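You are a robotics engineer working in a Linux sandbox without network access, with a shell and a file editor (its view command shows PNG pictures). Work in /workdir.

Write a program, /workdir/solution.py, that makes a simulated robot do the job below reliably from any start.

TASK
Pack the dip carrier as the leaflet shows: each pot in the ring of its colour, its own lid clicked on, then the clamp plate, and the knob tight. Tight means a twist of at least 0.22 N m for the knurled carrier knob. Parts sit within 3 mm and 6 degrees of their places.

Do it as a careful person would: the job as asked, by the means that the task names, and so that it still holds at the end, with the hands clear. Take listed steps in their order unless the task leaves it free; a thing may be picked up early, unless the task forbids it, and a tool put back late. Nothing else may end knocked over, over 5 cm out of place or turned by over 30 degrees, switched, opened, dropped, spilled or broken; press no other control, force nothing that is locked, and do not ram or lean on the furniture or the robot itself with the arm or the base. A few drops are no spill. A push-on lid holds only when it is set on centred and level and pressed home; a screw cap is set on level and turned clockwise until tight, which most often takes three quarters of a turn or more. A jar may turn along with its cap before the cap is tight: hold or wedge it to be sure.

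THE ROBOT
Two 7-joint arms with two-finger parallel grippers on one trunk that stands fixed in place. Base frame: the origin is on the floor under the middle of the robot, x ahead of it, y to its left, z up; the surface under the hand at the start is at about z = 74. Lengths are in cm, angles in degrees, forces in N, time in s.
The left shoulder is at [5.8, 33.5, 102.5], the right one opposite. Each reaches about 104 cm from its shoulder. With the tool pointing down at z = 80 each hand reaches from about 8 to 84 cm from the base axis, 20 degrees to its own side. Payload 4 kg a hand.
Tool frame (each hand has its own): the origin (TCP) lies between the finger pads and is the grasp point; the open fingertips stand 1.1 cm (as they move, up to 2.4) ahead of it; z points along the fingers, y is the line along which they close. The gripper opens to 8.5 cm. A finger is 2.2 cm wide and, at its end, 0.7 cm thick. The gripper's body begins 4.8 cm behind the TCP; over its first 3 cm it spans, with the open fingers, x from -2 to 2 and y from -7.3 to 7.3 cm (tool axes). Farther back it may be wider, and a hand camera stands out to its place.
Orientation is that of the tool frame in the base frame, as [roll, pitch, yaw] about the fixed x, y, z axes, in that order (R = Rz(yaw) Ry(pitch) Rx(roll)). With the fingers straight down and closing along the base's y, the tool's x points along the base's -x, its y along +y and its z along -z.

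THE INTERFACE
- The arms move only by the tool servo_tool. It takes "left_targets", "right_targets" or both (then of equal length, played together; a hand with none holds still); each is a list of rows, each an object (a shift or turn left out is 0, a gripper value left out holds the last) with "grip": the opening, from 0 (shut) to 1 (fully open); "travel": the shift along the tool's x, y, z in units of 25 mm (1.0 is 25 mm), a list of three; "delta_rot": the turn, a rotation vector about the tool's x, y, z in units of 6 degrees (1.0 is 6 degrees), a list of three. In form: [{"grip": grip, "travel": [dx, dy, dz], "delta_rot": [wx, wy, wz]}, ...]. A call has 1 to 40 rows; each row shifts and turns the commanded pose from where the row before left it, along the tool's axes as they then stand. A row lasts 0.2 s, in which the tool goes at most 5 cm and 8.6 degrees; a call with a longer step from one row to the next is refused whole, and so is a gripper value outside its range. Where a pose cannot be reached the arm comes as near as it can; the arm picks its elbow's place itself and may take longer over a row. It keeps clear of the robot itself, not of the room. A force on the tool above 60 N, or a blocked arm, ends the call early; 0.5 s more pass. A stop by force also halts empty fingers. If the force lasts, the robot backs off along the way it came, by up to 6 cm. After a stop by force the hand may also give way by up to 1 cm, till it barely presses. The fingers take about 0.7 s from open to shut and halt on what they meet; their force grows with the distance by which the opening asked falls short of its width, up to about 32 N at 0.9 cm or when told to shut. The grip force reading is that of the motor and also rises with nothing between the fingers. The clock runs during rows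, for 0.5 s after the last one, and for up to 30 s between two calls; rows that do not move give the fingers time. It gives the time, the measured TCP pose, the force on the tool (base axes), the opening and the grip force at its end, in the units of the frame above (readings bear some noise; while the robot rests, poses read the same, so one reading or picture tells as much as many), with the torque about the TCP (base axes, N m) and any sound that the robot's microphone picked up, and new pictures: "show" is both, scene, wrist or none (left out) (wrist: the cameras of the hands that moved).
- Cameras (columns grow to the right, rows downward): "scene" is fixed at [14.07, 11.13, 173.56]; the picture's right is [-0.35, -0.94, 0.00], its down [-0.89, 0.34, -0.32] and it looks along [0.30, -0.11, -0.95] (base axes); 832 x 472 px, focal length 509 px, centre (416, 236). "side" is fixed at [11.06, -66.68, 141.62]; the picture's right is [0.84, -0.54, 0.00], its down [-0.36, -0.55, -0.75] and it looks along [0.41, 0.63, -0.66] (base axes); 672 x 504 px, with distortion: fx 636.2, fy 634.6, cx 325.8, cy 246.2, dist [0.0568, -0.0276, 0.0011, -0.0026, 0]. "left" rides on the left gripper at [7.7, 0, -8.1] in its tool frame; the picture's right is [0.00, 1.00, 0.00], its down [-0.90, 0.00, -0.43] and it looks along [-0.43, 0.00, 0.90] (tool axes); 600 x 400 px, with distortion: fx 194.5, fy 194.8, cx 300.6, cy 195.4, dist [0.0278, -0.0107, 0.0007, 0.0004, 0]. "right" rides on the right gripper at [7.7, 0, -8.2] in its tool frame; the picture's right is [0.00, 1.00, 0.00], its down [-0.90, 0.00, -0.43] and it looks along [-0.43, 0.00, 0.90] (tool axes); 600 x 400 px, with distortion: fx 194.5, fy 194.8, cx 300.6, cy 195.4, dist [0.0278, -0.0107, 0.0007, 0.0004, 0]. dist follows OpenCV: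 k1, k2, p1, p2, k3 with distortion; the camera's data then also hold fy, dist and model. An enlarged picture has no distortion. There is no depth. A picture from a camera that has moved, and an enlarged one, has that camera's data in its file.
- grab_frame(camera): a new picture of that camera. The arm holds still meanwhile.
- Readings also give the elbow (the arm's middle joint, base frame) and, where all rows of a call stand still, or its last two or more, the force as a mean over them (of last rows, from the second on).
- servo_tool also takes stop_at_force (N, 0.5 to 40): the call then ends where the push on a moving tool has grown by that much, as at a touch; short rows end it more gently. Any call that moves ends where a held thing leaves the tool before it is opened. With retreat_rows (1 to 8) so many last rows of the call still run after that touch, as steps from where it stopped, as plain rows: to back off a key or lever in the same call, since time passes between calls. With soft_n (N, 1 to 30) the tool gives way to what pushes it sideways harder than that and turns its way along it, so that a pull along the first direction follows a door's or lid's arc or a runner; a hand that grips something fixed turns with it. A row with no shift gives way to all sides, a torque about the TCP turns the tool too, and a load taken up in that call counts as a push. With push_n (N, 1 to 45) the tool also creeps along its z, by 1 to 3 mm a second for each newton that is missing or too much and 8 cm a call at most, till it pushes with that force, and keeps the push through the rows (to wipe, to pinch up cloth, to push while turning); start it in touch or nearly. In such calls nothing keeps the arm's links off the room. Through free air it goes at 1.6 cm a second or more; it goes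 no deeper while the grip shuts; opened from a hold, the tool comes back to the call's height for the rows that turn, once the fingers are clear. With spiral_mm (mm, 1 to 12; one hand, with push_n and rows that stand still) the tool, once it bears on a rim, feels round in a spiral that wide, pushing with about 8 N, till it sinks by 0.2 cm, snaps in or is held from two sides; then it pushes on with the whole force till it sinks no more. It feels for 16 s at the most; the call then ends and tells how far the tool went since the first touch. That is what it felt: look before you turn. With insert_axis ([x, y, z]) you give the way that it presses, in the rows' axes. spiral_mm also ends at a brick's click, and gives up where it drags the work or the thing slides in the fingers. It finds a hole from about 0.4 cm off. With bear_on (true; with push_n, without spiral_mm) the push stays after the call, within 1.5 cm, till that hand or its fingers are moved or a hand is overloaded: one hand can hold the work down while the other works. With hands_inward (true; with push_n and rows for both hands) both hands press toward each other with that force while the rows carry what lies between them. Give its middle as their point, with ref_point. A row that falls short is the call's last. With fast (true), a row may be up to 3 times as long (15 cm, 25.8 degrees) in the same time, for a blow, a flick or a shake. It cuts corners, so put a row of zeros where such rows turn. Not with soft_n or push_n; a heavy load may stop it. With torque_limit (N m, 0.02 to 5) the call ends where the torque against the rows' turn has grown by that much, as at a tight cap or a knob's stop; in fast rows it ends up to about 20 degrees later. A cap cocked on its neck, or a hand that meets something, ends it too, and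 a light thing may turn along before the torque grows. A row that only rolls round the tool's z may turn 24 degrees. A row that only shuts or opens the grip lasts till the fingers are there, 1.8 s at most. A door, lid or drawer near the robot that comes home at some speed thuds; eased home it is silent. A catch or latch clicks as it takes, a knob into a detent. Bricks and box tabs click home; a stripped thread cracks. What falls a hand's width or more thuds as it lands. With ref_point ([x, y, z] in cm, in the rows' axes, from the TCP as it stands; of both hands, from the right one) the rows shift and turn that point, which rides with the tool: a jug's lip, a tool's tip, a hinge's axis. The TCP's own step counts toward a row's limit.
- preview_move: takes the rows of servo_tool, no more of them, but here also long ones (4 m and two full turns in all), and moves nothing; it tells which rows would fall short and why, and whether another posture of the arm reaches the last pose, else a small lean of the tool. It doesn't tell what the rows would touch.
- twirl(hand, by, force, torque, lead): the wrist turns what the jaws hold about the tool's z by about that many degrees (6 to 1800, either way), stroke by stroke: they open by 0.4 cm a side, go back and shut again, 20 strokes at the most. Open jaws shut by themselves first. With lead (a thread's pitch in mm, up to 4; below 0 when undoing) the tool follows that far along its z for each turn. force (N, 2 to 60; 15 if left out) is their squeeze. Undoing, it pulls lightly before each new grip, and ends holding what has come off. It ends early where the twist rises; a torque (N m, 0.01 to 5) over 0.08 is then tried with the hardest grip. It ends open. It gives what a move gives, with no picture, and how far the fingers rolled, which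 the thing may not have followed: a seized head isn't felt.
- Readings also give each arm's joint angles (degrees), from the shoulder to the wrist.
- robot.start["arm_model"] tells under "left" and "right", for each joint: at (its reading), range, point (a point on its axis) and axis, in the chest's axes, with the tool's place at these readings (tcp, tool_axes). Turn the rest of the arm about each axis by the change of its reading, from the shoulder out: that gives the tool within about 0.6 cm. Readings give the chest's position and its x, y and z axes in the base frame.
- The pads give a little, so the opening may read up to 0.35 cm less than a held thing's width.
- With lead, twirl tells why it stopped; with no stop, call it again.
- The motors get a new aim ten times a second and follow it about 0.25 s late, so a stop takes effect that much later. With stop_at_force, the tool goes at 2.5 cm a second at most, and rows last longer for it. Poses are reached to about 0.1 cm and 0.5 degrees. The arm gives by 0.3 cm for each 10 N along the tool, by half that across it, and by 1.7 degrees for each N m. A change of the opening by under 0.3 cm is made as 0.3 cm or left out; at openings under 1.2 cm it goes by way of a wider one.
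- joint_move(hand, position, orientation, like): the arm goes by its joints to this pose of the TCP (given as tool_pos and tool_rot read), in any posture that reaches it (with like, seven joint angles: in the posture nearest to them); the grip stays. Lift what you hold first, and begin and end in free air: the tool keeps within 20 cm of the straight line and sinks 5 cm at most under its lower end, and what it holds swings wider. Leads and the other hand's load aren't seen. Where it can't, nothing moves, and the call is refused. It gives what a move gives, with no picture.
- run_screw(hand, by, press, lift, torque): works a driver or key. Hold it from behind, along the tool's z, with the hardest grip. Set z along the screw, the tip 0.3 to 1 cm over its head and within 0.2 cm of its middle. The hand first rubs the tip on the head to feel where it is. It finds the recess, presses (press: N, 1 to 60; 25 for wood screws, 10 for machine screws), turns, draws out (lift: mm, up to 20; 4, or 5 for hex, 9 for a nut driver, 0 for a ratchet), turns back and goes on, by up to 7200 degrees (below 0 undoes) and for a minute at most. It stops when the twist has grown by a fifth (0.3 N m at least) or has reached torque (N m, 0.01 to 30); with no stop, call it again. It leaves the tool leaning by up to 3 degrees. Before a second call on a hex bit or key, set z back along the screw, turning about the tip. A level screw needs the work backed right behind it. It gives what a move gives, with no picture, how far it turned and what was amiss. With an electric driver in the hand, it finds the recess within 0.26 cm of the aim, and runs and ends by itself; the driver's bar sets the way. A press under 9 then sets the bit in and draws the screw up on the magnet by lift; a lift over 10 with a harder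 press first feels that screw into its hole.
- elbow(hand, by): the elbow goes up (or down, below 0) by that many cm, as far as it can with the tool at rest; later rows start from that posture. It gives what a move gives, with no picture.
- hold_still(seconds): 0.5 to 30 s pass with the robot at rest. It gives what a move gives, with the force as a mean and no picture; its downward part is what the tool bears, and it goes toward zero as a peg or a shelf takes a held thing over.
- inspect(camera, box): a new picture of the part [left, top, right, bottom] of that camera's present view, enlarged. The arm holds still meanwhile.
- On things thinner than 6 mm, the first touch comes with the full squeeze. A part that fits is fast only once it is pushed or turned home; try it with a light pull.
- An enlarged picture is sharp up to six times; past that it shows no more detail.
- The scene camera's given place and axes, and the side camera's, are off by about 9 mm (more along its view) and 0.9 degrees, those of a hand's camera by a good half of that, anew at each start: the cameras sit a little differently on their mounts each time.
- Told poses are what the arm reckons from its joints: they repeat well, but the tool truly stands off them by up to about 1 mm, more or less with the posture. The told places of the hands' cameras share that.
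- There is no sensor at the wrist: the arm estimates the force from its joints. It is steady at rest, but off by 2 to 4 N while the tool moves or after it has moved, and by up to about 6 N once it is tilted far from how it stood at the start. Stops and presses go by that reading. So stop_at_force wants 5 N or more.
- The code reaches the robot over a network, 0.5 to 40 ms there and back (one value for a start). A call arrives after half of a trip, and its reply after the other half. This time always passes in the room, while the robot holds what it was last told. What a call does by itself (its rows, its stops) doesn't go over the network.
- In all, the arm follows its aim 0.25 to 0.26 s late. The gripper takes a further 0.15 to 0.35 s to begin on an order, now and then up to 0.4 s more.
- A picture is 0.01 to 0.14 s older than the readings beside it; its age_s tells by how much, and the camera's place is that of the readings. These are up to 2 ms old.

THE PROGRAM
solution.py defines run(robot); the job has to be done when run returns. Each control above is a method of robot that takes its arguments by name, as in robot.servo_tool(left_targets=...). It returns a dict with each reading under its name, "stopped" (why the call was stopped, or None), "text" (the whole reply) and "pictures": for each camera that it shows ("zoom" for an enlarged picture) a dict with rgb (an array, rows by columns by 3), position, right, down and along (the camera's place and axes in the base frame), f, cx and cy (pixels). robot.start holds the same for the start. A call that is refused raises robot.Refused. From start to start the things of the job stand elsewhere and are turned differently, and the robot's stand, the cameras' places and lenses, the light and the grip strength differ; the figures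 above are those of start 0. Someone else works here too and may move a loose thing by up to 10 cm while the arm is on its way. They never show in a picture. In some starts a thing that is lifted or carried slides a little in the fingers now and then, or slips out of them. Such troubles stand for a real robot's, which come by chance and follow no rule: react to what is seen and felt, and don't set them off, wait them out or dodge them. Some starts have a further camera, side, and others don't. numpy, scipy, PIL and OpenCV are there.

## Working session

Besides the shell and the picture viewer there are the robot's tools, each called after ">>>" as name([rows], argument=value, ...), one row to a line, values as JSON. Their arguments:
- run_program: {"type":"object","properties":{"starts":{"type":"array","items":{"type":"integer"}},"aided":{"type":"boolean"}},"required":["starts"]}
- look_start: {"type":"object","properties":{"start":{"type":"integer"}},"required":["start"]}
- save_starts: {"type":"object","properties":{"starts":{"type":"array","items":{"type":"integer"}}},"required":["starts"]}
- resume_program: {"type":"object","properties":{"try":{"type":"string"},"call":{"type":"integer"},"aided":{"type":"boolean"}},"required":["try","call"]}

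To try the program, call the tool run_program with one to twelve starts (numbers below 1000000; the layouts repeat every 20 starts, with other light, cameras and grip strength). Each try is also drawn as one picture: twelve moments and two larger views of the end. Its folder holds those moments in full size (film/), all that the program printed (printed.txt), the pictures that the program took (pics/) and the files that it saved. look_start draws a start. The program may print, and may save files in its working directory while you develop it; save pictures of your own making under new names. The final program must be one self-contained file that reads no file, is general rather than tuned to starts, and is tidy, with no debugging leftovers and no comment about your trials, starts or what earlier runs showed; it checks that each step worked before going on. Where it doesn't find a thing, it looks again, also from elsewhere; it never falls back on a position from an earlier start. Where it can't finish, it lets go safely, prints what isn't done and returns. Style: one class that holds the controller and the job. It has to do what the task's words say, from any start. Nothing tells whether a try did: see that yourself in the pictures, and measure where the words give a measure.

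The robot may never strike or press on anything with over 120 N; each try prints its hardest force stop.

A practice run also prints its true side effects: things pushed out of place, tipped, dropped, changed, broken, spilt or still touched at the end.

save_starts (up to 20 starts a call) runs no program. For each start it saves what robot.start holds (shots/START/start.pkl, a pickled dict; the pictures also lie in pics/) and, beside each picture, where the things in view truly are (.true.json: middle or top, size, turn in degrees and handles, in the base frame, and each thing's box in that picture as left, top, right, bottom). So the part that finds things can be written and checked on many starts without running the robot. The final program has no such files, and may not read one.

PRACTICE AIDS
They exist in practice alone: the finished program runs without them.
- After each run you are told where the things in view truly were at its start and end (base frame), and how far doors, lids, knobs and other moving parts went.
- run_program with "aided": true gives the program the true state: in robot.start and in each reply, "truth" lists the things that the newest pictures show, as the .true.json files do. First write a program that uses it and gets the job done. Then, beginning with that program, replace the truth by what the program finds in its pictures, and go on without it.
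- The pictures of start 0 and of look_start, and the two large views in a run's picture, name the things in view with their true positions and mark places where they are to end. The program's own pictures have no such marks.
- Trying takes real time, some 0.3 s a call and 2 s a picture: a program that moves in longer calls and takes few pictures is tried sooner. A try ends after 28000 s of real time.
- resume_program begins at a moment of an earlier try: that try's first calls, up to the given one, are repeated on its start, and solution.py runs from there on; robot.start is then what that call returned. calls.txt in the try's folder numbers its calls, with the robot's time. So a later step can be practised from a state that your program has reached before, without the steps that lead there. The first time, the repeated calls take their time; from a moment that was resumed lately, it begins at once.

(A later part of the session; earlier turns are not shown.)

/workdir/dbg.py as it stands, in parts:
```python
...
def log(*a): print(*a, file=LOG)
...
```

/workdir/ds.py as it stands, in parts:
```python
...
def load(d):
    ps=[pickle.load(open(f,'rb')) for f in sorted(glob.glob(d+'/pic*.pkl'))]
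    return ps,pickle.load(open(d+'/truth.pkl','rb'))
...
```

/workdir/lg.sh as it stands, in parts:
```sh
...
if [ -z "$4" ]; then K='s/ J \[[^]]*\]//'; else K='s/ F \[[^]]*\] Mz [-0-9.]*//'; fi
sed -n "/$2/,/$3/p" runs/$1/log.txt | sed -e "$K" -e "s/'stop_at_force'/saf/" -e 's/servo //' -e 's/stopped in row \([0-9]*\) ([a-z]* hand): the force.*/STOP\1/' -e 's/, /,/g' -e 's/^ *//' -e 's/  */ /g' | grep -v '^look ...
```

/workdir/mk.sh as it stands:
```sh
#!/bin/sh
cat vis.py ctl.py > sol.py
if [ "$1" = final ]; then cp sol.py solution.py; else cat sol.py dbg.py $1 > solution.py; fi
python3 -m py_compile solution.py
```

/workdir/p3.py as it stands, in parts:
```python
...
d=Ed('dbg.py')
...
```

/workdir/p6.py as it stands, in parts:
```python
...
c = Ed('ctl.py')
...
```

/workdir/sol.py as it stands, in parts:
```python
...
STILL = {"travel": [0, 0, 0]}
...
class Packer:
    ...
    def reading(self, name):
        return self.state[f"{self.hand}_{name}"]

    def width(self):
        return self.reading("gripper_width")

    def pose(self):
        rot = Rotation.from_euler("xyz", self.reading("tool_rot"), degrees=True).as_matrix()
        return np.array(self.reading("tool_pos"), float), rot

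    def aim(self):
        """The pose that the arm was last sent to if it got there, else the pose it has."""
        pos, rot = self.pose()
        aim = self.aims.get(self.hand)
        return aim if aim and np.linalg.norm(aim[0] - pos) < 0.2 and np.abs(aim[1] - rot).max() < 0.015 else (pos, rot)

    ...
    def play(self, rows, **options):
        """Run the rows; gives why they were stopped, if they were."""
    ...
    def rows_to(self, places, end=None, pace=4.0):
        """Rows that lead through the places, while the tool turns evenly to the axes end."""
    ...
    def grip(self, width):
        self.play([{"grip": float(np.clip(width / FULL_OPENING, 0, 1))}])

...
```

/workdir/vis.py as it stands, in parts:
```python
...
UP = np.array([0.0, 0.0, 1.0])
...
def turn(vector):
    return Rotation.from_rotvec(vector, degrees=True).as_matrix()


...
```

```bash
cd /workdir; sed -n '/> tighten/,$p' runs/023_start211/log.txt | sed -n '45,125p' | cut -c1-135,165-300 | sed 's/stopped in row/sr/; s/(right hand): the torque grew by the amount asked; t*h*//' | cut -c1-230; head -c 1500 runs/023_start217/calls.txt
```

```text
    #358 servo r n31   t 650.4 [54.14, 5.87, 84.67] [-179.9, -0.4, 151.8] F [0.8, 0.5, -2.2] Mz 0.09 w 4.59 J [26, 56, -29, 61, 25, 70,
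    #359 servo r n1  g0.00 t 651.5 [54.17, 5.93, 84.77] [179.9, -0.1, 151.7] F [1.2, 2.8, 1.3] Mz 0.09 w 3.37 J [26, 55, -29, 61, 25, 6
    #360 servo r n28 {'torque_limit': 0.32}  t 657.6 [54.19, 5.91, 84.7] [180.0, 0.1, -52.3] F [-0.5, -0.5, 1.0] Mz -0.08 w 3.37 J [47,0.09 -0.03  0.06]  
    #361 servo r n4   t 658.9 [54.19, 5.91, 84.7] [180.0, 0.1, -64.3] F [1.5, 0.6, 0.3] Mz -0.1 w 3.37 J [48, 53, 22, 62, -18, 68, -92]
    #362 servo r n1  g0.54 t 660.0 [54.19, 5.91, 84.7] [180.0, 0.1, -64.3] F [1.5, 0.5, 0.3] Mz -0.08 w 4.56 J [48, 53, 22, 62, -18, 68
  STROKE 216 -0.02 False 
    #363 servo r n31   t 666.8 [54.13, 5.94, 84.71] [-180.0, -0.2, 151.9] F [2.1, -0.6, -1.0] Mz 0.08 w 4.56 J [27, 55, -29, 61, 25, 69
    #364 servo r n1  g0.00 t 668.4 [54.14, 5.97, 84.72] [-179.9, -0.3, 152.0] F [2.9, 2.1, -1.1] Mz 0.07 w 3.37 J [27, 56, -29, 61, 25,
    #365 servo r n28 {'torque_limit': 0.32}  t 674.5 [54.2, 5.89, 84.65] [-179.8, 0.0, -52.3] F [3.0, 1.7, -0.3] Mz 0.1 w 3.37 J [47, 51  -0.05  0.01]  
    #366 servo r n4   t 675.8 [54.19, 5.88, 84.65] [-179.9, 0.1, -64.3] F [0.7, -0.2, -1.3] Mz 0.02 w 3.37 J [48, 53, 22, 63, -19, 68, 
    #367 servo r n1  g0.54 t 676.9 [54.19, 5.91, 84.69] [-179.9, 0.1, -64.3] F [1.3, 0.9, -1.0] Mz 0.01 w 4.62 J [48, 53, 22, 63, -19,  
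  STROKE 216 0.01 False 
    #368 servo r n31   t 683.6 [54.12, 5.89, 84.7] [180.0, -0.2, 151.8] F [0.4, -1.3, -0.9] Mz 0.05 w 4.62 J [27, 55, -28, 61, 25, 69, 
    #369 servo r n1  g0.00 t 684.9 [54.17, 5.92, 84.74] [179.9, -0.2, 151.8] F [2.0, 2.1, -1.1] Mz 0.0 w 3.37 J [27, 55, -28, 61, 25, 6
    #370 servo r n28 {'torque_limit': 0.32}  t 691.0 [54.19, 5.94, 84.67] [179.8, 0.0, -52.3] F [0.1, 0.4, 0.1] Mz 0.21 w 3.37 J [47, 509 -0.    0.03]  
    #371 servo r n4   t 692.4 [54.19, 5.93, 84.67] [179.9, 0.0, -64.3] F [0.8, 0.2, -0.6] Mz 0.05 w 3.37 J [48, 53, 22, 62, -19, 68, -9
    #372 servo r n1  g0.54 t 693.5 [54.19, 5.93, 84.67] [179.9, 0.0, -64.3] F [0.7, 0.3, -0.6] Mz 0.03 w 4.62 J [48, 53, 22, 62, -19, 6
  STROKE 216 0.02 False 
    #373 servo r n31   t 700.2 [54.2, 5.85, 84.66] [-179.9, -0.2, 151.8] F [1.1, 0.3, -0.7] Mz -0.02 w 4.62 J [27, 56, -28, 61, 25, 69,
    #374 servo r n1  g0.00 t 701.8 [54.21, 5.89, 84.67] [180.0, -0.2, 151.8] F [2.0, 1.4, -0.5] Mz -0.04 w 3.37 J [27, 56, -28, 61, 25, 
    #375 servo r n28 {'torque_limit': 0.32}  t 705.1 [54.19, 5.87, 84.66] [-179.9, 0.1, 96.6] F [-0.8, 0.3, -1.0] Mz -0.1 w 3.33 J [32,.09 -0.07  0.02] sr 9  
    #376 servo r n4   t 706.4 [54.18, 5.88, 84.66] [-179.9, 0.1, 85.3] F [1.5, -2.3, -2.4] Mz 0.24 w 3.33 J [33, 53, -14, 61, 12, 67, 4
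    #377 servo r n1  g0.54 t 707.5 [54.14, 5.98, 84.66] [-179.9, 0.1, 84.8] F [0.2, 0.0, -0.9] Mz 0.01 w 4.59 J [33, 53, -13, 61, 12, 6
  STROKE 216 0.23 True 
    #378 servo r n5   t 709.1 [54.15, 5.98, 84.62] [-179.8, 0.1, 65.4] F [-0.6, -0.1, -0.4] Mz 0.06 w 4.59 J [35, 53, -9, 61, 8, 67, 22
    #379 servo r n1  g0.00 t 710.7 [54.2, 5.94, 84.67] [-179.9, 0.0, 65.3] F [1.6, 0.4, 0.1] Mz 0.07 w 3.4 J [35, 53, -9, 62, 8, 66, 22
    #380 servo r n5 {'torque_limit': 0.32}  t 712.0 [54.18, 5.91, 84.67] [179.9, -0.1, 52.2] F [2.7, 0.7, 0.0] Mz -0.11 w 3.37 J [36, 5-0.03  0.03] sr 3  
    #381 servo r n4   t 713.3 [54.16, 5.9, 84.66] [179.9, -0.3, 40.8] F [3.0, 0.6, -0.1] Mz 0.37 w 3.37 J [37, 52, -3, 62, 3, 66, 0] [ 
    #382 servo r n1  g0.54 t 714.4 [54.08, 5.94, 84.67] [179.9, -0.3, 40.8] F [0.2, -0.6, 0.3] Mz 0.06 w 4.62 J [37, 52, -3, 62, 3, 66,
  STROKE 42 0.31 True 
    #383 servo r n6   t 716.1 [54.08, 5.99, 84.66] [-179.9, -0.1, 65.6] F [1.1, 0.4, 0.2] Mz 0.04 w 4.62 J [35, 52, -9, 62, 8, 66, 22] 
    #384 servo r n1  g0.00 t 717.3 [54.18, 5.93, 84.7] [179.9, -0.1, 65.6] F [2.9, -1.4, 0.8] Mz 0.2 w 3.37 J [35, 52, -9, 62, 8, 66, 2
    #385 servo r n5 {'torque_limit': 0.32}  t 718.7 [54.17, 5.91, 84.69] [180.0, -0.1, 51.5] F [2.4, -0.1, 0.2] Mz -0.02 w 3.37 J [36,  -0.03  0.05] sr 3  {'heard': 'pop, pop'}
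    #386 servo r n4   t 720.0 [54.12, 5.87, 84.68] [180.0, 0.0, 40.2] F [0.9, -2.7, -0.1] Mz 0.34 w 3.37 J [37, 52, -3, 62, 3, 66, 0] [ 'snap'}
    #387 servo r n1  g0.54 t 721.3 [54.09, 5.96, 84.66] [-180.0, 0.0, 39.7] F [0.8, 0.3, -0.3] Mz -0.04 w 4.56 J [37, 52, -3, 62, 3, 66heard': 'snap'}
  STROKE 42 0.38 True pop, popsnapsnap
    #388 servo r n6   t 723.0 [54.11, 5.96, 84.66] [179.9, 0.0, 65.3] F [0.8, -2.1, -1.0] Mz -0.03 w 4.56 J [35, 52, -9, 62, 8, 66, 22]
    #389 servo r n1  g0.00 t 724.8 [54.19, 5.93, 84.67] [179.9, -0.2, 65.5] F [3.7, -1.2, -1.7] Mz 0.19 w 3.4 J [35, 52, -9, 62, 8, 66,
    #390 servo r n5 {'torque_limit': 0.32}  t 726.6 [54.13, 5.86, 84.67] [179.8, -0.1, 48.1] F [-0.4, -1.0, 0.7] Mz 0.16 w 3.33 J [36, -0.08  0.03] sr 5  
    #391 servo r n4   t 727.9 [54.2, 5.94, 84.67] [179.9, -0.1, 36.8] F [2.9, 0.1, -0.6] Mz 0.31 w 3.4 J [38, 52, -3, 62, 2, 66, -4] [ 
    #392 servo r n1  g0.54 t 729.2 [54.15, 5.99, 84.6] [179.9, -0.1, 36.3] F [0.7, 0.9, -2.2] Mz -0.01 w 4.56 J [38, 52, -3, 62, 2, 66,
  STROKE 42 0.32 True pop, popsnapsnap
    #393 servo r n6   t 730.9 [54.16, 6.02, 84.65] [179.8, -0.2, 65.6] F [0.1, 0.5, 0.0] Mz 0.02 w 4.56 J [35, 52, -10, 62, 8, 66, 22] 
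    #394 servo r n1  g0.00 t 732.5 [54.22, 5.99, 84.68] [179.9, -0.2, 65.8] F [1.7, -0.4, 0.8] Mz -0.06 w 3.4 J [35, 52, -10, 62, 8, 66
    #395 servo r n5 {'torque_limit': 0.32}  t 734.0 [54.18, 5.91, 84.68] [180.0, 0.1, 36.1] F [0.9, -1.3, 0.7] Mz 0.37 w 3.37 J [38, 520.03  0.04]  
    #396 servo r n4   t 735.4 [54.18, 5.92, 84.66] [179.8, 0.0, 23.7] F [1.8, -1.1, -0.9] Mz 0.2 w 3.37 J [39, 52, 0, 62, 0, 66, -15] [
    #397 servo r n1  g0.54 t 736.5 [54.1, 5.98, 84.64] [179.8, 0.0, 23.6] F [-0.2, -0.2, 0.6] Mz -0.03 w 4.56 J [39, 52, 0, 62, 0, 66, 
  STROKE 42 0.23 False pop, popsnapsnap
    #398 servo r n20   t 741.0 [54.12, 5.98, 84.63] [179.7, 0.0, 152.5] F [-0.1, -0.3, -0.5] Mz -0.02 w 4.56 J [26, 55, -29, 61, 26, 69
    #399 servo r n1  g0.00 t 742.8 [54.12, 5.95, 84.65] [179.8, -0.1, 152.7] F [-1.4, -2.3, 1.0] Mz 0.05 w 3.4 J [26, 56, -29, 61, 26, 
    #400 servo r n28 {'torque_limit': 0.32}  t 743.6 [54.09, 5.96, 84.65] [179.9, -0.2, 151.2] F [0.2, 1.5, -0.4] Mz -0.42 w 3.4 J [26,.01  0.02  0.01] sr 2  
    #401 servo r n4   t 744.9 [54.07, 6.01, 84.65] [-180.0, -0.3, 139.9] F [-0.7, 2.4, -1.4] Mz 0.16 w 3.37 J [27, 55, -27, 61, 23, 69,
    #402 servo r n1  g0.54 t 746.0 [54.14, 5.96, 84.63] [179.8, -0.2, 139.6] F [1.3, 0.2, -1.0] Mz 0.0 w 4.62 J [27, 55, -27, 61, 23, 6
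  STROKE 216 0.16 True pop, popsnapsnap
    #403 servo r n12   t 749.0 [54.12, 5.94, 84.65] [179.8, 0.0, 65.5] F [-0.7, 0.1, -1.1] Mz -0.02 w 4.62 J [35, 53, -10, 62, 9, 66, 2
    #404 servo r n1  g0.00 t 750.6 [54.19, 5.92, 84.67] [179.7, 0.0, 65.5] F [2.9, 0.9, -1.4] Mz 0.1 w 3.4 J [35, 52, -10, 62, 9, 66, 2
    #405 servo r n5 {'torque_limit': 0.32}  t 752.1 [54.17, 5.91, 84.65] [179.8, 0.1, 36.4] F [1.2, -1.9, 0.5] Mz 0.5 w 3.37 J [38, 52,.03  0.01]  
    #406 servo r n4   t 753.4 [54.15, 5.91, 84.64] [179.8, 0.0, 23.6] F [1.2, -0.3, -0.9] Mz 0.26 w 3.37 J [39, 52, 0, 62, 0, 66, -15] 
    #407 servo r n1  g0.54 t 754.5 [54.03, 6.03, 84.64] [179.8, 0.1, 23.6] F [0.8, 1.0, -1.8] Mz 0.02 w 4.56 J [39, 52, 0, 62, 0, 66, -
  STROKE 42 0.24 False pop, popsnapsnap
    #408 servo r n20   t 759.0 [54.07, 6.01, 84.69] [179.5, 0.0, 151.2] F [0.9, -0.6, 0.3] Mz -0.01 w 4.56 J [26, 55, -30, 62, 26, 68, 
    #409 servo r n1  g0.00 t 760.2 [54.06, 5.97, 84.69] [179.6, -0.1, 151.3] F [0.6, -1.5, 1.1] Mz 0.15 w 3.4 J [26, 55, -30, 62, 26, 6
    #410 servo r n28 {'torque_limit': 0.32}  t 761.5 [54.08, 6.02, 84.68] [179.8, -0.1, 134.5] F [0.0, 0.3, -0.4] Mz -0.26 w 3.33 J [280.02  0.08  0.04] sr 3  
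    #411 servo r n4   t 762.9 [54.09, 6.07, 84.68] [179.9, -0.2, 123.8] F [0.6, 1.7, 0.5] Mz -0.1 w 3.4 J [29, 54, -23, 61, 20, 68, 73]
    #412 servo r n1  g0.54 t 764.2 [54.09, 5.98, 84.68] [179.9, -0.2, 123.2] F [-0.1, -0.1, -1.2] Mz -0.06 w 4.56 J [29, 54, -23, 61, 2]  
  STROKE 216 -0.04 True pop, popsnapsnap
    #413 servo r n10   t 766.7 [54.1, 5.97, 84.68] [-179.9, 0.1, 66.1] F [0.6, -0.8, 0.0] Mz 0.04 w 4.59 J [34, 53, -10, 61, 9, 67, 22]
    #414 servo r n1  g0.00 t 768.0 [54.18, 5.93, 84.7] [180.0, 0.1, 66.1] F [2.4, -3.0, 1.3] Mz 0.25 w 3.37 J [34, 53, -10, 61, 9, 67, 
    #415 servo r n5 {'torque_limit': 0.32}  t 768.8 [54.19, 5.97, 84.69] [179.8, 0.2, 64.8] F [2.3, -0.1, -1.0] Mz 0.09 w 3.37 J [35, 50.03 0.05] sr 2  
    #416 servo r n4   t 770.1 [54.17, 5.93, 84.68] [179.8, 0.1, 53.1] F [3.2, 1.4, -1.3] Mz 0.14 w 3.37 J [36, 52, -7, 62, 6, 66, 10] [
    #417 servo r n1  g0.54 t 771.2 [54.11, 5.98, 84.7] [179.8, 0.0, 53.0] F [0.4, 1.2, -1.4] Mz -0.04 w 4.56 J [36, 52, -7, 62, 6, 66, 
  STROKE 42 0.18 True pop, popsnapsnap
    #418 servo r n4   t 772.5 [54.12, 6.0, 84.71] [-179.8, 0.3, 65.2] F [0.0, -1.0, -0.4] Mz 0.12 w 4.56 J [34, 53, -10, 61, 9, 67, 21]
    #419 servo r n1  g0.00 t 773.9 [54.2, 5.9, 84.69] [-179.9, -0.3, 65.3] F [2.8, -0.4, 0.2] Mz 0.08 w 3.37 J [34, 53, -10, 62, 9, 66,
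    #420 servo r n5 {'torque_limit': 0.32}  t 774.7 [54.16, 5.85, 84.71] [-179.9, -0.2, 63.9] F [-0.9, -0.6, -0.1] Mz -0.05 w 3.4 J [34.06 -0.09  0.07] sr 2  
    #421 servo r n4   t 776.0 [54.22, 5.94, 84.7] [-180.0, -0.3, 52.1] F [2.1, -0.9, 0.1] Mz 0.2 w 3.37 J [36, 52, -7, 62, 6, 66, 10] [
    #422 servo r n1  g0.54 t 777.1 [54.1, 6.04, 84.67] [-180.0, -0.3, 52.1] F [-0.3, 0.3, -0.3] Mz 0.07 w 4.56 J [36, 52, -7, 62, 6, 66
  STROKE 42 0.13 True pop, popsnapsnap
    #423 servo r n4   t 778.4 [54.08, 5.95, 84.68] [180.0, -0.3, 65.2] F [0.7, -0.8, -0.5] Mz 0.01 w 4.56 J [34, 52, -10, 62, 9, 66, 21
    #424 servo r n1  g0.00 t 780.2 [54.18, 5.92, 84.71] [180.0, -0.3, 65.8] F [3.0, -2.2, 0.9] Mz 0.09 w 3.37 J [34, 52, -10, 62, 9, 66
    #425 servo r n5 {'torque_limit': 0.32}  t 782.2 [54.18, 5.92, 84.68] [180.0, 0.2, 36.1] F [2.6, -1.9, -1.2] Mz 0.42 w 3.37 J [37, 5-0.02  0.04]  
1 3.0 s servo_tool
2 6.1 s servo_tool
3 6.8 s servo_tool
4 10.0 s servo_tool
5 10.0 s inspect
6 11.7 s servo_tool
7 11.8 s inspect
8 14.1 s servo_tool
9 14.2 s inspect
10 16.5 s servo_tool
11 16.6 s inspect
12 19.7 s servo_tool
13 19.8 s inspect
14 21.8 s servo_tool
15 24.9 s servo_tool
16 28.1 s servo_tool
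17 29.6 s servo_tool
18 30.9 s servo_tool
19 32.5 s servo_tool
20 36.1 s servo_tool
21 36.9 s servo_tool
22 40.0 s servo_tool
23 40.0 s inspect
24 41.8 s servo_tool
25 41.8 s inspect
26 44.2 s servo_tool
27 44.2 s inspect
28 46.4 s servo_tool
29 46.4 s inspect
30 49.6 s servo_tool
31 49.6 s inspect
32 52.4 s servo_tool
33 55.5 s servo_tool
34 58.8 s servo_tool
35 60.4 s servo_tool
36 61.7 s servo_tool
37 63.4 s servo_tool
38 67.5 s servo_tool
39 68.2 s servo_tool
40 70.9 s servo_tool
41 70.9 s inspect
42 72.9 s servo_tool
43 72.9 s inspect
44 74.7 s servo_tool
45 74.7 s inspect
46 76.5 s servo_tool
47 76.5 s inspect
48 87.4 s servo_tool
49 88.1 s servo_tool
50 90.9 s servo_tool
51 90.9 s inspect
52 92.9 s servo_tool
53 92.9 s inspect
54 94.7 s servo_tool
55 94.7 s inspect
56 96.5 s servo_tool
57 96.5 s inspect
58 105.8 s servo_tool
59 106.9 s servo_tool
60 106.9 s inspect
61 108.3 s servo_tool
62 110.5 s servo_tool
63 111.2 s servo_tool
64 111.2 s inspect
65 112.5 s servo_tool
66 115.2 s servo_tool
67 117.0 s servo_tool
68 119.4 s servo_tool
69 123.5 s servo_tool
70 123.5 s inspect
71 125.5 s servo_tool
72 126.7 s servo_tool
73 130.2 s servo_tool
74 131.9 s servo_tool
75 1
```

```bash
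cd /workdir; cat t4.py t5.py | head -120; grep -n -B3 -A22 "twirl" ctl_v1.py | head -80; for r in 008 009 010 011 012 013 014 018; do echo "== $r"; ls -d runs/${r}_*; head -c 1800 runs/${r}_*/printed.txt; done
```

```text
def run(robot):
    b=Bot(robot); b.last=robot.hold_still(seconds=.5)
    T=truth(b)
    C=np.array([43.45,.92]); park=dict(left=[42,36,97],right=[42,-36,97]); h='right'; R=down(0)
    for c in ('blue','red','green','white'):
        q=T[f'{c} dip lid']['centre'][:2]; print('==',c)
        b.go(h,[*q,90],R,grip=0); b.go(h,[*q,83.2],R)
        b.go(h,[*q,81.5],R,step=.15,stop_at_force=7)
        for f in (12,18,24,32):
            b.servo(h,[{'travel':[0,0,0]}]*5,push_n=f)
        b.go(h,[*q,90],R)
    print('== plate')
    c=T['clamp plate']['centre']
    b.go(h,[c[0],c[1],88],R,grip=.55); z=75.3+tip(2.6); b.go(h,[c[0],c[1],z+2],R); fine(b,h,np.array([c[0],c[1],z]),R); b.grip(h,0)
    b.go(h,[c[0],c[1],88],R); b.aim(h,b.pose(h)[0]+[0,0,-2.5],7,'held')
    z=z+82.9-74.8
    b.go(h,[*C,88],R); fine(b,h,np.array([*C,z+.8]),R); b.aim(h,[*C,82],9,'over')
    b.go(h,[*C,z-3.4],R,step=.15,stop_at_force=7); print('post top at',z)
    b.servo(h,[{'travel':[0,0,0]}]*3,push_n=10,spiral_mm=3); print(b.last['text'][-400:])
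    b.grip(h,.5); b.go(h,[*C,90],R); b.aim(h,[*C,80],9,'done')
    print('== knob')
    c=T['knurled carrier knob']['centre']
    b.go(h,[c[0],c[1],88],R,grip=.6); truth(b,'clamp plate'); z=75.6+tip(3.4); b.go(h,[c[0],c[1],z+2],R); fine(b,h,np.array([c[0],c[1],z]),R); b.grip(h,0)
    b.go(h,[c[0],c[1],88],R); b.aim(h,b.pose(h)[0]+[0,0,-2],4,'held')
    r=robot.inspect(camera='side',box=[200,150,500,450])
    z=z+82.9-74.8
    b.go(h,[*C,88],R); fine(b,h,np.array([*C,z+.8]),R); b.aim(h,[*C,82],7,'over')
    b.go(h,[*C,z-3.4],R,step=.15,stop_at_force=7); print('post top at',z)
    b.last=robot.twirl(hand=h,by=1080,force=25,torque=.3,lead=1.25); b.rep(h); print(b.last['text'][-500:])
    p,R=b.pose(h); b.go(h,p+[0,0,7],R); b.aim(h,[*C,82],7,'done'); b.go(h,park[h],down(0)); truth(b,'knurled carrier knob')
def run(robot):
    b=Bot(robot); b.last=robot.hold_still(seconds=.5)
    C=np.array([43.45,.92]); park=dict(left=[42,36,97],right=[42,-36,97]); h='right'; R=down(0)
    print('== plate')
    for i in range(4):
        b.go(h,park[h],R); T=truth(b,'clamp plate')
        c=T['clamp plate']['centre']
        b.go(h,[c[0],c[1],88],R,grip=.55); z=75.3+tip(2.6); b.go(h,[c[0],c[1],z+2],R); fine(b,h,np.array([c[0],c[1],z]),R); b.grip(h,0)
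        b.aim(h,b.pose(h)[0]+[0,0,-2.5],7,'gripped')
        b.go(h,[c[0],c[1],88],R,step=1.5); b.aim(h,b.pose(h)[0]+[0,0,-2.5],7,'held')
        if b.last[h+'_gripper_width']>2: break
    z=z+82.9-74.8
    b.go(h,[*C,88],R); fine(b,h,np.array([*C,z+.8]),R); b.aim(h,[*C,82],9,'over')
    b.go(h,[*C,z-3.4],R,step=.15,stop_at_force=7); print('post top at',z)
    b.servo(h,[{'travel':[0,0,0]}]*3,push_n=10,spiral_mm=3); print(b.last['text'][-200:])
    b.grip(h,.5); b.go(h,[*C,90],R); b.aim(h,[*C,80],9,'done')
    print('== knob')
    c=T['knurled carrier knob']['centre']
    b.go(h,[c[0],c[1],88],R,grip=.6); truth(b,'clamp plate'); z=75.6+tip(3.4); b.go(h,[c[0],c[1],z+2],R); fine(b,h,np.array([c[0],c[1],z]),R); b.grip(h,0)
    b.go(h,[c[0],c[1],88],R); b.aim(h,b.pose(h)[0]+[0,0,-2],4,'held')
    z=z+82.9-74.8
    b.go(h,[*C,88],R); fine(b,h,np.array([*C,z+.8]),R); b.aim(h,[*C,82],7,'over')
    b.go(h,[*C,z-3.4],R,step=.15,stop_at_force=7); print('post top at',z)
    for i in range(6):
        b.last=robot.twirl(hand=h,by=360,force=25,torque=.3,lead=1.25); b.rep(h); print(b.last['text'][-130:]); truth(b,'knurled carrier knob')
    p,R=b.pose(h); b.go(h,p+[0,0,7],R); b.aim(h,[*C,82],7,'done'); b.go(h,park[h],down(0)); truth(b,'knurled carrier knob')
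440-        """Screw the knob down until it takes the torque."""
441-        centre = self.carrier.pos
442-        for _ in range(9):
443:            self.call("twirl", hand=self.hand, by=360, force=25, torque=KNOB_TORQUE, lead=KNOB_PITCH)
444-            print(self.state["text"][-600:])
445-            if self.state["stopped"]:
446-                break
447-        self.let_go()
448-
449-    def check(self, name):
450-        """Look whether a part sits in its place, and note it as packed if it does."""
451-        seat = self.seat(name)
452-        self.rise(seat.pos[2] + 8)
453-        view = self.look(seat.pos - UP, 7 if seat.kind == "plate" else 5.5)
454-        seen = fit(seat, [view], (0.5, 0.5, 0.5, 5, 5, 0), 0.6, [b for b in self.around(name) if b.pos[2] > seat.pos[2] - 0.2])
455-        self.loose[name] = seen
456-        if seen.score < 0.45 or np.linalg.norm(seen.pos - seat.pos) > 0.35 or tilt_of(seen) > 4:
457-            raise RuntimeError("it doesn't sit in its place")
458-        self.packed[name] = self.loose.pop(name)
459-
460-    # ------------------------------------------------------------ the job
461-
462-    def pack(self, name):
463-        self.pick(name)
464-        self.set_on(name)
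465-        if name[0] == "knob":
== 008
runs/008_start0
stopped: the arm can't reach its place
not done: white pot, blue pot, green pot, yellow pot, red pot, white lid, blue lid, green lid, yellow lid, red lid, plate, knob
calls 38 pics 11 sim 76.6 real 129
== 009
runs/009_start0
white pot: it slipped out of the fingers
red pot: it slipped out of the fingers
white lid: it didn't click on
white lid: it didn't click on
white lid: it didn't click on
white lid: it didn't click on
not done: white lid, blue lid, green lid, yellow lid, red lid, plate, knob
calls 292 pics 54 sim 443.0 real 553
== 010
runs/010_start0
('knob', None) the carrier isn't where it was
('knob', None) the carrier isn't where it was
('knob', None) the arm can't reach its place
calls 276 pics 63 sim 694.0 real 407
== 011
runs/011_start0
Traceback (most recent call last):
  File "solution.py", line 1004, in run
    try: MAIN(p)
         ~~~~^^^
  File "solution.py", line 1013, in MAIN
    p.pick(name); p.set_on(name)
                  ~~~~~~~~^^^^^^
  File "solution.py", line 843, in set_on
    self.sight(name)
    ~~~~~~~~~~^^^^^^
  File "solution.py", line 988, in g
    try: return f(self, *a, **k)
                ~^^^^^^^^^^^^^^^
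  File "solution.py", line 823, in sight
    raise RuntimeError("the carrier isn't where it was")
RuntimeError: the carrier isn't where it was

calls 14 pics 3 sim 552.8 real 19
== 012
runs/012_start0
calls 182 pics 28 sim 753.1 real 421
== 013
runs/013_start0
('knob', None) it doesn't sit in its place
('knob', None) the carrier isn't where it was
('knob', None) the carrier isn't where it was
calls 266 pics 37 sim 679.5 real 381
== 014
runs/014_start0
[-0.05  0.    0.11  0.01  0.21 -0.01 -0.06  0.01  0.02 -0.03  0.06  0.08 -0.08 -0.15  0.06 -0.03 -0.09  0.02  0.02] 
[ 0.19  0.13 -0.06  0.01  0.15 -0.08  0.07  0.03 -0.01  0.04 -0.04 -0.09  0.09  0.07  0.11 -0.29 -0.08 -0.05  0.09] 
[ 0.02  0.04 -0.01 -0.02  0.05  0.06  0.   -0.08  0.11  0.05 -0.11  0.05  0.03 -0.07 -0.08 -0.01 -0.04 -0.01  0.16] 
[ 0.1   0.14  0.17  0.    0.18  0.04  0.    0.03  0.01  0.07 -0.14  0.   -0.02  0.03 -0.03 -0.03 -0.01  0.13  0.11] 
calls 135 pics 12 sim 796.5 real 198
== 018
runs/018_start13
runs/018_start14
==> runs/018_start13/printed.txt <==
[-0.05, -0.04, -0.05, -0.04, -0.05, -0.04, -0.05, -0.04, -0.05, -0.04, -0.05, -0.04, -0.05]
[0.01, 0.02, 0.01, 0.01, 0.01, 0.01, 0.0, 0.0, 0.0, 0.0, 0.01, 0.01, 0.01]
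[0.09, 0.09, 0.09, 0.09, 0.09, 0.1, 0.1, 0.1, 0.1, 0.1, 0.1, 0.11, 0.1]
time_s: 99.2
left_tool_pos: [37.93, 41.96, 100.0]
left_tool_rot: [179.9, -0.1, -105.1]
left_force: [0.3, -2.0, -0.4]
left_mean force: [0.33, -1.93, -0.37]
left_moment: [0.21, 0.12, -0.14]
left_gripper_width: 8.53
left_finger_force: 0.2
left_joint angles: [-40.7, 8.1, -28.1, 107.9, 4.2, 65.1, 116.2]
left_elbow: [9.91, 37.09, 144.19]
right_tool_pos: [54.27, 5.59, 90.07]
right_tool_rot: [179.8, 0.2, -139.4]
right_force: [0.9, -1.7, -1.5]
right_mean force: [0.89, -1.75, -1.46]
right_moment: [0.2, 0.12, 0.1]
right_gripper_width: 5.96
right_finger_force: 0.1
right_joint angles: [19.8, 57.1, -49.5, 57.1, 40.2, 80.4, 160.5]
right_elbow: [39.3, -21.8, 125.7]
chest position: [-0.01, -0.01, 102.48]
chest axes: [[1.0, 0.0, 0.0], [0.0, 1.0, 0.0], [0.0, 0.0, 1.0]]
-1 [0.02, 0.07, -0.03, -0.09, -0.02, 0.01, -0.01, -0.13, -0.06, 0.01, 0.06, 0.01]
1 [-0.08, 0.01, -0.13, -0.05, 0.06, 0.12, 0.16, 0.1, 0.03, -0.08, -0.02, -0.01]
shift [-0.01, -0.05, -0.11, -0.09, -0.09, -0.1, -0.1, -0.05, -0.07, -0.09, -0.03, 0.01]
twists  calls 82 pics 0 sim 149.8 real 116

==> runs/018_start14/printed.txt <==
[-0.12, -0.12, -0.12, -0.11, -0.13, -0.12, -0.13, -0.12, -0.11, -0.12, -0.12, -0.12, -0.12]
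[-0.42, -0.42, -0.43, -0.44, -0.42, -0.42, -0.42, -0.41, -0.42, -0.41, -0.41, -0.41, -0.42]
[-0.35, -0.34, -0.35, -0.35, -0.35, -0.34, -0.35, -0.33, -0.35, -0.35, -0.34, -0.34, -0.35]
time_s: 97.7
left_tool_pos: [37.97, 41.96, 100.06]
left_tool_rot: [-179.8, 0.0, -105.3]
left_force: [0.1, 0.6, 0.7]
left_mean force: [0.09, 0.58, 0.77]
left_moment: [-0.05, 0.06, -0.04]
left_gripper_width: 8.52
left_finger_force: 0.0
left_joint angles: [-32.8, 7.2, -18.8, 108.2, 2.4, 64.8, 118.5]
left_elbow: [9.9, 36.2, 144.31]
right_tool_pos: [54.23, 5.6, 89.86]
right_tool_rot: [180.0, 0.2, -139.1]
right_force: [-0.7, -0.5, -0.6]
right_mean force: [-0.77, -0.56, -0.48]
right_moment: [0.36, -0.24, -0.33]
right_gripper_width: 6.0
right_finger_force: 0.0
right_joint angles: [20.0, 57.2, -49.4, 57.3, 40.3, 80.1, 160.6]
right_elbow: [39.3, -21.7, 125.71]
chest position: [0.0, 0.0, 102.49]
chest axes: [[1.0, 0.0, 0.0], [0.0, 1.0, 0.0], [0.0, 0.0, 1.0]]
-1 [-0.27, -0.37, -0.12, -0.29, -0.16, -0.09, -0.22, -0.27, -0.04, -0.33, -0.09, -0.22]
1 [-0.32, -0.27, -0.32, -0.37, -0.25, -0.28, -0.24, -0.43, -0.36, -0.3, -0.32, -0.23]
shift [-0.23, -0.27, -0.2, -0.12, -0.34, -0.16, -0.14, -0.32, -0.3, -0.19, -0.22, -0.26]
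twists  calls 82 pics 0 sim 147.4 real 114
```

```bash
cd /workdir; python3 -c "
import json;d=json.load(open([f for f in __import__('glob').glob('shots/0/pics/*scene*.true.json')][0]));print(type(d)); L=d if isinstance(d,list) else d.get('things',d); print([x for x in L if 'knob' in json.dumps(x)])"; grep -n "def truth" -A12 lib.py; for s in 217 211 203; do ls runs/023_start$s/state*.pkl | tail -13 | tr '\n' ' '; echo; grep -n -B8 -m1 "STROKE 216 .* True" runs/023_start$s/log.txt | cut -c1-100; done
```

```text
<class 'dict'>
[{'name': 'knurled carrier knob', 'centre': [33.6, -31.5, 76.0], 'size': [3.4, 3.4, 2.5], 'yaw': 54.0, 'tilt': 0, 'foot_top_z': [74.8, 77.3], 'box': [564, 228, 583, 246]}]
49:def truth(b,name=None):
50-    r=b.r.grab_frame(camera='scene'); T={t['name']:t for t in r['truth']}
51-    r=b.r.grab_frame(camera='side'); T.update({t['name']:t for t in r['truth']})
52-    if name: print('  TRUTH',T.get(name))
53-    return T
54-def fine(b,h,p,R):
55-    b.go(h,p,R)
56-    for i in range(3):
57-        if np.linalg.norm((b.pose(h)[0]-p)[:2])<.05: break
58-        b.go(h,p,R)
runs/023_start217/state113.pkl runs/023_start217/state132.pkl runs/023_start217/state152.pkl runs/023_start217/state179.pkl runs/023_start217/state204.pkl runs/023_start217/state231.pkl runs/023_start217/state256.pkl runs/023_start217/state281.pkl runs/023_start217/state299.pkl runs/023_start217/state559.pkl runs/023_start217/state57.pkl runs/023_start217/state76.pkl runs/023_start217/state94.pkl 
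555-    #371 servo r n4   t 723.9 [47.79, -3.97, 84.56] [179.9, -0.2, -67.6] F [0.8, -0.8, -1.7] Mz 
556-    #372 servo r n1  g0.54 t 725.8 [47.77, -3.99, 84.65] [179.9, -0.2, -67.6] F [-0.2, 0.3, 2.3]
557-  STROKE 216 0.15 False 
558-    #373 servo r n31   t 732.5 [47.74, -3.98, 84.68] [-179.8, 0.4, 148.3] F [-1.2, -0.9, 2.1] Mz
559-    #374 servo r n1  g0.00 t 733.8 [47.76, -3.94, 84.68] [-179.9, 0.4, 148.3] F [-1.3, -0.7, 3.7
560-    #375 servo r n28 {'torque_limit': 0.32}  t 737.8 [47.78, -3.96, 84.65] [179.8, 0.0, 80.1] F 
561-    #376 servo r n4   t 739.2 [47.79, -3.95, 84.65] [179.9, 0.0, 69.0] F [0.0, -0.8, 3.0] Mz 0.2
562-    #377 servo r n1  g0.54 t 740.3 [47.79, -3.95, 84.64] [179.9, 0.0, 68.5] F [-1.1, -1.6, 2.6] 
563:  STROKE 216 0.28 True 
runs/023_start211/state114.pkl runs/023_start211/state133.pkl runs/023_start211/state152.pkl runs/023_start211/state177.pkl runs/023_start211/state203.pkl runs/023_start211/state230.pkl runs/023_start211/state255.pkl runs/023_start211/state282.pkl runs/023_start211/state305.pkl runs/023_start211/state57.pkl runs/023_start211/state76.pkl runs/023_start211/state95.pkl 
560-    #371 servo r n4   t 692.4 [54.19, 5.93, 84.67] [179.9, 0.0, -64.3] F [0.8, 0.2, -0.6] Mz 0.0
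561-    #372 servo r n1  g0.54 t 693.5 [54.19, 5.93, 84.67] [179.9, 0.0, -64.3] F [0.7, 0.3, -0.6] M
562-  STROKE 216 0.02 False 
563-    #373 servo r n31   t 700.2 [54.2, 5.85, 84.66] [-179.9, -0.2, 151.8] F [1.1, 0.3, -0.7] Mz -
564-    #374 servo r n1  g0.00 t 701.8 [54.21, 5.89, 84.67] [180.0, -0.2, 151.8] F [2.0, 1.4, -0.5] 
565-    #375 servo r n28 {'torque_limit': 0.32}  t 705.1 [54.19, 5.87, 84.66] [-179.9, 0.1, 96.6] F 
566-    #376 servo r n4   t 706.4 [54.18, 5.88, 84.66] [-179.9, 0.1, 85.3] F [1.5, -2.3, -2.4] Mz 0.
567-    #377 servo r n1  g0.54 t 707.5 [54.14, 5.98, 84.66] [-179.9, 0.1, 84.8] F [0.2, 0.0, -0.9] M
568:  STROKE 216 0.23 True 
runs/023_start203/state114.pkl runs/023_start203/state134.pkl runs/023_start203/state153.pkl runs/023_start203/state178.pkl runs/023_start203/state205.pkl runs/023_start203/state229.pkl runs/023_start203/state255.pkl runs/023_start203/state281.pkl runs/023_start203/state303.pkl runs/023_start203/state57.pkl runs/023_start203/state76.pkl runs/023_start203/state95.pkl 
566-    #377 servo r n1  g0.54 t 696.0 [42.83, 0.89, 84.75] [180.0, -0.1, -60.7] F [-0.7, -1.7, 0.5]
567-  STROKE 216 0.02 False 
568-    #378 servo r n31   t 702.7 [42.26, 1.5, 84.76] [179.9, -0.1, 157.0] F [-3.3, -0.6, -0.1] Mz 
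569-    #379 servo r n3   t 703.8 [42.62, 1.08, 84.76] [-179.7, 0.1, 156.4] F [-3.1, 0.1, -0.1] Mz -
570-    #380 servo r n1  g0.00 t 705.6 [42.63, 1.09, 84.77] [-179.8, 0.1, 156.4] F [-3.1, 0.5, -0.2]
571-    #381 servo r n28 {'torque_limit': 0.32}  t 711.8 [42.83, 1.08, 84.75] [-180.0, -0.1, 33.1] F
572-    #382 servo r n4   t 713.1 [42.83, 1.06, 84.75] [180.0, -0.2, 21.8] F [0.5, -2.0, 1.0] Mz 0.0
573-    #383 servo r n1  g0.54 t 714.4 [42.67, 1.08, 84.71] [-179.8, 0.2, 21.3] F [-1.3, -2.0, 1.0] 
574:  STROKE 216 0.17 True 
```

```bash
cd /workdir; cat > k1.py <<'E'
def MAIN(p):
    p.hand='right'
    pos=p.pose()[0]; pos[2]-=0.03
    def knob():
        r=p.robot.r.grab_frame(camera='right')
        T={t['name']:t for t in r['truth']}
        k=T.get('knurled carrier knob'); c=T.get('slate dip carrier')
        return (k and (k['yaw'],k['centre'][2]), c and c['yaw'])
    def rep(s):
        print(s, p.reading('tool_rot')[2], 'Mz', p.reading('moment')[2], 'w', p.width(), 'ff', p.reading('finger_force'), knob(), p.sounds); p.sounds=''
    def rot(d, rows=None, **k):
        return p.play(p.rows_to([pos], turn(UP*d)@p.aim()[1])+[STILL]*2, **k)
    rep('start')
    rot(-40); rep('-40')
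    for i in range(16):
        rot(-6); rep('-6')
    p.grip(4.6); rep('open')
    for j in range(3):
        rot(60); p.grip(0); rep('grip')
        for i in range(3): rot(-4); rep('-4')
        for i in range(2): rot(-24); rep('-24')
        p.grip(4.6); rep('open')
    p.grip(0); rep('grip')
    for i in range(8): rot(4); rep('+4')
    p.grip(4.6); rep('open')
E
./mk.sh k1.py
```

```text
(no output)
```

>>> resume_program(try="023_start217", call=374, aided=true)

```text
start 217: the program ran to its end; ended at 806 s after 102 calls; force stops 0; side effects: none; picture: runs/024_start217/film.png
truly, at the start (base frame, cm): slate dip carrier middle [47.8, -4.0, 78.5], turned -90.0 degrees; red dip pot middle [31.7, -23.4, 76.5], turned -27.0 degrees; yellow dip pot middle [44.4, 14.0, 76.8], turned -125.0 degrees; green dip pot middle [36.2, 13.9, 76.8], turned 89.0 degrees; blue dip pot middle [48.5, -34.8, 76.8], turned 36.0 degrees; white dip pot middle [36.3, 22.9, 76.8], turned 89.0 degrees; clamp plate middle [56.8, -24.5, 75.6], turned 88.0 degrees; red dip lid middle [54.2, 13.6, 75.3], turned 89.0 degrees; yellow dip lid middle [45.2, -22.6, 75.3], turned 88.0 degrees; green dip lid middle [54.3, 22.6, 75.3], turned 89.0 degrees; blue dip lid middle [46.4, 24.3, 75.3], turned 58.0 degrees; white dip lid middle [52.2, -42.6, 75.3], turned -5.0 degrees; knurled carrier knob middle [38.6, -39.5, 76.0], turned -73.0 degrees; dip pot board middle [47.3, 20.7, 74.4], turned -91.0 degrees; dip lid board middle [47.8, -29.7, 74.4], turned -92.0 degrees
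truly, at the end (base frame, cm): slate dip carrier middle [47.8, -4.0, 78.5], turned -90.0 degrees; red dip pot middle [41.1, -4.1, 77.6], turned -50.0 degrees; yellow dip pot middle [45.7, -10.4, 77.6], turned -146.0 degrees; green dip pot middle [53.3, -8.1, 77.6], turned 68.0 degrees; blue dip pot middle [53.4, -0.1, 77.6], turned -27.0 degrees; white dip pot middle [45.8, 2.5, 77.6], turned 77.0 degrees; clamp plate middle [47.9, -4.0, 80.7], turned 113.0 degrees; red dip lid middle [41.1, -4.1, 79.4], turned 65.0 degrees; yellow dip lid middle [45.7, -10.4, 79.3], turned 102.0 degrees; green dip lid middle [53.3, -8.1, 79.4], turned 78.0 degrees; blue dip lid middle [53.4, -0.1, 79.3], turned 36.0 degrees; white dip lid middle [45.8, 2.5, 79.3], turned 16.0 degrees; knurled carrier knob middle [47.8, -4.0, 82.8], turned -94.0 degrees; dip pot board middle [47.3, 20.7, 74.4], turned -91.0 degrees; dip lid board middle [47.8, -29.7, 74.4], turned -92.0 degrees; dip carrier leaflet middle [78.0, -8.2, 87.3], turned -96.0 degrees
72.6 Mz 0.12 w 3.37 ff 35.1 ((-93.0, 82.8), -90.0) 
-6 66.7 Mz 0.18 w 3.31 ff 35.3 ((-99.0, 82.8), -90.0) 
-6 60.8 Mz 0.3 w 3.31 ff 35.0 ((-104.0, 82.8), -90.0) 
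-6 55.0 Mz 0.4 w 3.31 ff 34.9 ((-109.0, 82.8), -90.0) 
-6 48.7 Mz 0.3 w 3.37 ff 34.9 ((-110.0, 82.8), -90.0) 
-6 42.6 Mz 0.35 w 3.4 ff 34.4 ((-112.0, 82.8), -90.0) 
-6 36.6 Mz 0.18 w 3.4 ff 34.9 ((-112.0, 82.8), -90.0) 
-6 30.5 Mz 0.21 w 3.37 ff 34.8 ((-112.0, 82.8), -90.0) 
-6 24.6 Mz 0.04 w 3.31 ff 34.4 ((-112.0, 82.8), -90.0) 
-6 18.8 Mz 0.07 w 3.37 ff 34.6 ((-114.0, 82.8), -90.0) 
-6 12.9 Mz 0.1 w 3.37 ff 35.1 ((-116.0, 82.8), -90.0) 
open 12.3 Mz 0.03 w 4.55 ff 0.1 ((-116.0, 82.8), -90.0) 
grip 72.3 Mz -0.24 w 3.37 ff 34.7 ((-116.0, 82.8), -90.0) 
-4 68.9 Mz 0.06 w 3.37 ff 34.9 ((-116.0, 82.8), -90.0) 
-4 64.6 Mz -0.05 w 3.4 ff 34.5 ((-117.0, 82.8), -90.0) 
-4 60.6 Mz -0.44 w 3.4 ff 34.8 ((-117.0, 82.8), -90.0) 
-24 36.5 Mz 0.06 w 3.4 ff 34.5 ((-118.0, 82.8), -90.0) 
-24 13.1 Mz 0.09 w 3.37 ff 34.6 ((-119.0, 82.8), -90.0) 
open 12.5 Mz 0.11 w 4.64 ff 0.1 ((-119.0, 82.8), -90.0) 
grip 72.4 Mz 0.13 w 3.37 ff 34.6 ((-119.0, 82.8), -90.0) 
-4 68.9 Mz 0.19 w 3.37 ff 34.4 ((-120.0, 82.8), -90.0) 
-4 64.9 Mz 0.07 w 3.4 ff 34.5 ((-120.0, 82.8), -90.0) 
-4 60.8 Mz 0.37 w 3.4 ff 34.4 ((-120.0, 82.8), -90.0) 
-24 36.6 Mz -0.11 w 3.37 ff 35.5 ((-121.0, 82.8), -90.0) 
-24 12.8 Mz -0.14 w 3.31 ff 35.1 ((-121.0, 82.8), -90.0) pop
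open 12.2 Mz -0.22 w 4.61 ff 0.0 ((-121.0, 82.8), -90.0) snap
grip 72.5 Mz -0.03 w 3.37 ff 35.0 ((-121.0, 82.8), -90.0) 
-4 69.0 Mz 0.03 w 3.37 ff 34.9 ((-122.0, 82.8), -90.0) 
-4 64.9 Mz 0.2 w 3.37 ff 35.3 ((-122.0, 82.8), -90.0) 
-4 60.6 Mz 0.29 w 3.4 ff 34.3 ((-123.0, 82.8), -90.0) pop
-24 37.0 Mz 0.1 w 3.37 ff 34.8 ((-123.0, 82.8), -90.0) snap
-24 12.4 Mz 0.01 w 3.31 ff 35.1 ((-123.0, 82.8), -90.0) pop
open 12.4 Mz -0.24 w 4.61 ff 0.1 ((-123.0, 82.8), -90.0) snap, snap
grip 12.4 Mz -0.19 w 3.31 ff 35.3 ((-123.0, 82.8), -90.0) 
+4 15.9 Mz -0.49 w 3.31 ff 34.9 ((-121.0, 82.8), -90.0) 
+4 19.7 Mz -0.31 w 3.37 ff 34.6 ((-118.0, 82.8), -90.0) 
+4 24.0 Mz -0.13 w 3.37 ff 34.8 ((-114.0, 82.8), -90.0) 
+4 28.1 Mz -0.23 w 3.37 ff 35.2 ((-110.0, 82.8), -90.0) 
+4 32.0 Mz -0.3 w 3.37 ff 34.4 ((-106.0, 82.8), -90.0) 
+4 36.1 Mz -0.44 w 3.37 ff 35.1 ((-102.0, 82.8), -90.0) 
+4 40.0 Mz -0.34 w 3.37 ff 35.2 ((-98.0, 82.8), -90.0) 
+4 44.2 Mz -0.34 w 3.37 ff 34.9 ((-94.0, 82.8), -90.0) 
open 44.2 Mz -0.08 w 4.64 ff 0.1 ((-94.0, 82.8), -90.0) 
twists pops 0 0 calls 52 pics 0 sim 806.0 real 282
```

```bash
cd /workdir; head -12 runs/024_start217/printed.txt
```

```text
start 148.3 Mz -0.12 w 3.37 ff 34.5 ((-23.0, 82.8), -90.0) 
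-40 108.3 Mz -0.01 w 3.31 ff 34.9 ((-61.0, 82.8), -90.0) 
-6 102.4 Mz 0.06 w 3.37 ff 34.7 ((-64.0, 82.8), -90.0) 
-6 96.7 Mz 0.06 w 3.37 ff 34.8 ((-70.0, 82.8), -90.0) 
-6 90.5 Mz 0.05 w 3.37 ff 34.8 ((-76.0, 82.8), -90.0) 
-6 84.5 Mz -0.08 w 3.37 ff 35.2 ((-82.0, 82.8), -90.0) 
-6 78.5 Mz -0.18 w 3.37 ff 35.2 ((-88.0, 82.8), -90.0) 
-6 72.6 Mz 0.12 w 3.37 ff 35.1 ((-93.0, 82.8), -90.0) 
-6 66.7 Mz 0.18 w 3.31 ff 35.3 ((-99.0, 82.8), -90.0) 
-6 60.8 Mz 0.3 w 3.31 ff 35.0 ((-104.0, 82.8), -90.0) 
-6 55.0 Mz 0.4 w 3.31 ff 34.9 ((-109.0, 82.8), -90.0) 
-6 48.7 Mz 0.3 w 3.37 ff 34.9 ((-110.0, 82.8), -90.0) 
```

```bash
cd /workdir; python3 - <<'E'
import glob,re,numpy as np
for d in sorted(glob.glob('runs/019_*')+glob.glob('runs/02[023]_*')):
    L=open(d+'/log.txt').read()
    S=re.findall(r'STROKE (\d+) (\S+) (True|False)',L)
    if not S: continue
    i=[k for k,s in enumerate(S) if s[2]=='True'][0]
    free=np.array([float(s[1]) for s in S[:i]]); t=np.array([float(s[1]) for s in S[i+1:]])
    print(d[5:].ljust(14),'free n%d sd %.2f'%(i,free.std()),'| after n%d mean %.2f sd %.2f'%(len(t),t.mean(),t.std()),''.join('S' if s[2]=='True' else '-' for s in S[i:]), 'pops', L[L.rfind('STROKE'):].split('\n')[0].count('pop'))
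E
```

```text
019_start120   free n10 sd 0.07 | after n9 mean 0.21 sd 0.10 SS-SSSSSSS pops 5
019_start121   free n4 sd 0.07 | after n16 mean 0.16 sd 0.15 S------SSSSSSSSSS pops 8
019_start122   free n5 sd 0.08 | after n13 mean 0.17 sd 0.20 S-----SSSSSSSS pops 3
019_start123   free n10 sd 0.09 | after n5 mean 0.33 sd 0.08 S-SSSS pops 3
019_start124   free n10 sd 0.10 | after n3 mean 0.46 sd 0.16 SSSS pops 0
019_start125   free n10 sd 0.03 | after n7 mean 0.23 sd 0.08 SSSSSSSS pops 3
019_start126   free n3 sd 0.01 | after n15 mean 0.16 sd 0.16 S-----S---SSSSSS pops 1
019_start137   free n11 sd 0.02 | after n3 mean 0.34 sd 0.07 SSSS pops 3
019_start17    free n10 sd 0.09 | after n3 mean 0.30 sd 0.10 SSSS pops 3
019_start3     free n10 sd 0.03 | after n9 mean 0.43 sd 0.18 SSSSSSSSSS pops 5
019_start6     free n10 sd 0.07 | after n6 mean 0.23 sd 0.12 SSSSSSS pops 4
022_start15    free n2 sd 0.03 | after n55 mean 0.12 sd 0.12 S--------SSSSSSSSSSSSSSSSSSSSSSSSSSSSSSSS-SSSSSSSSSSSSSS pops 0
022_start2     free n8 sd 0.10 | after n9 mean 0.21 sd 0.16 S--SS-SSSS pops 0
022_start5     free n10 sd 0.12 | after n5 mean 0.25 sd 0.12 SSSSSS pops 3
022_start9     free n1 sd 0.00 | after n21 mean 0.06 sd 0.16 S-S-S--S-S-S-----SSSSS pops 0
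023_start201   free n1 sd 0.00 | after n16 mean 0.19 sd 0.19 S---------SSSSSSS pops 3
023_start203   free n10 sd 0.02 | after n4 mean 0.33 sd 0.14 SSSSS pops 3
023_start205   free n0 sd nan | after n16 mean 0.12 sd 0.20 S----------SSSSSS pops 3
023_start206   free n10 sd 0.06 | after n4 mean 0.29 sd 0.06 SSSSS pops 3
023_start208   free n10 sd 0.07 | after n5 mean 0.33 sd 0.19 SSSSSS pops 4
023_start210   free n10 sd 0.07 | after n6 mean 0.35 sd 0.10 SSSSSSS pops 3
023_start211   free n10 sd 0.04 | after n31 mean 0.17 sd 0.17 SSSS-S-SSS-S-SSS-S--SS-SSSS-SSSS pops 24
023_start214   free n0 sd nan | after n20 mean 0.11 sd 0.14 S-------S---SSSSSSSSS pops 3
023_start217   free n10 sd 0.10 | after n54 mean 0.11 sd 0.19 S-SS-SSSSSSS-SSS-SSS-SSS-SSSS-SSSSSS-SSSS-SSSSS-SS-SSSS pops 1
023_start219   free n10 sd 0.06 | after n8 mean 0.22 sd 0.09 SSSSSSSSS pops 0
numpy/_core/_methods.py:222: RuntimeWarning: Degrees of freedom <= 0 for slice
  ret = _var(a, axis=axis, dtype=dtype, out=out, ddof=ddof,
numpy/_core/_methods.py:180: RuntimeWarning: invalid value encountered in divide
  arrmean = um.true_divide(arrmean, div, out=arrmean,
numpy/_core/_methods.py:214: RuntimeWarning: invalid value encountered in scalar divide
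  ret = ret.dtype.type(ret / rcount)
```

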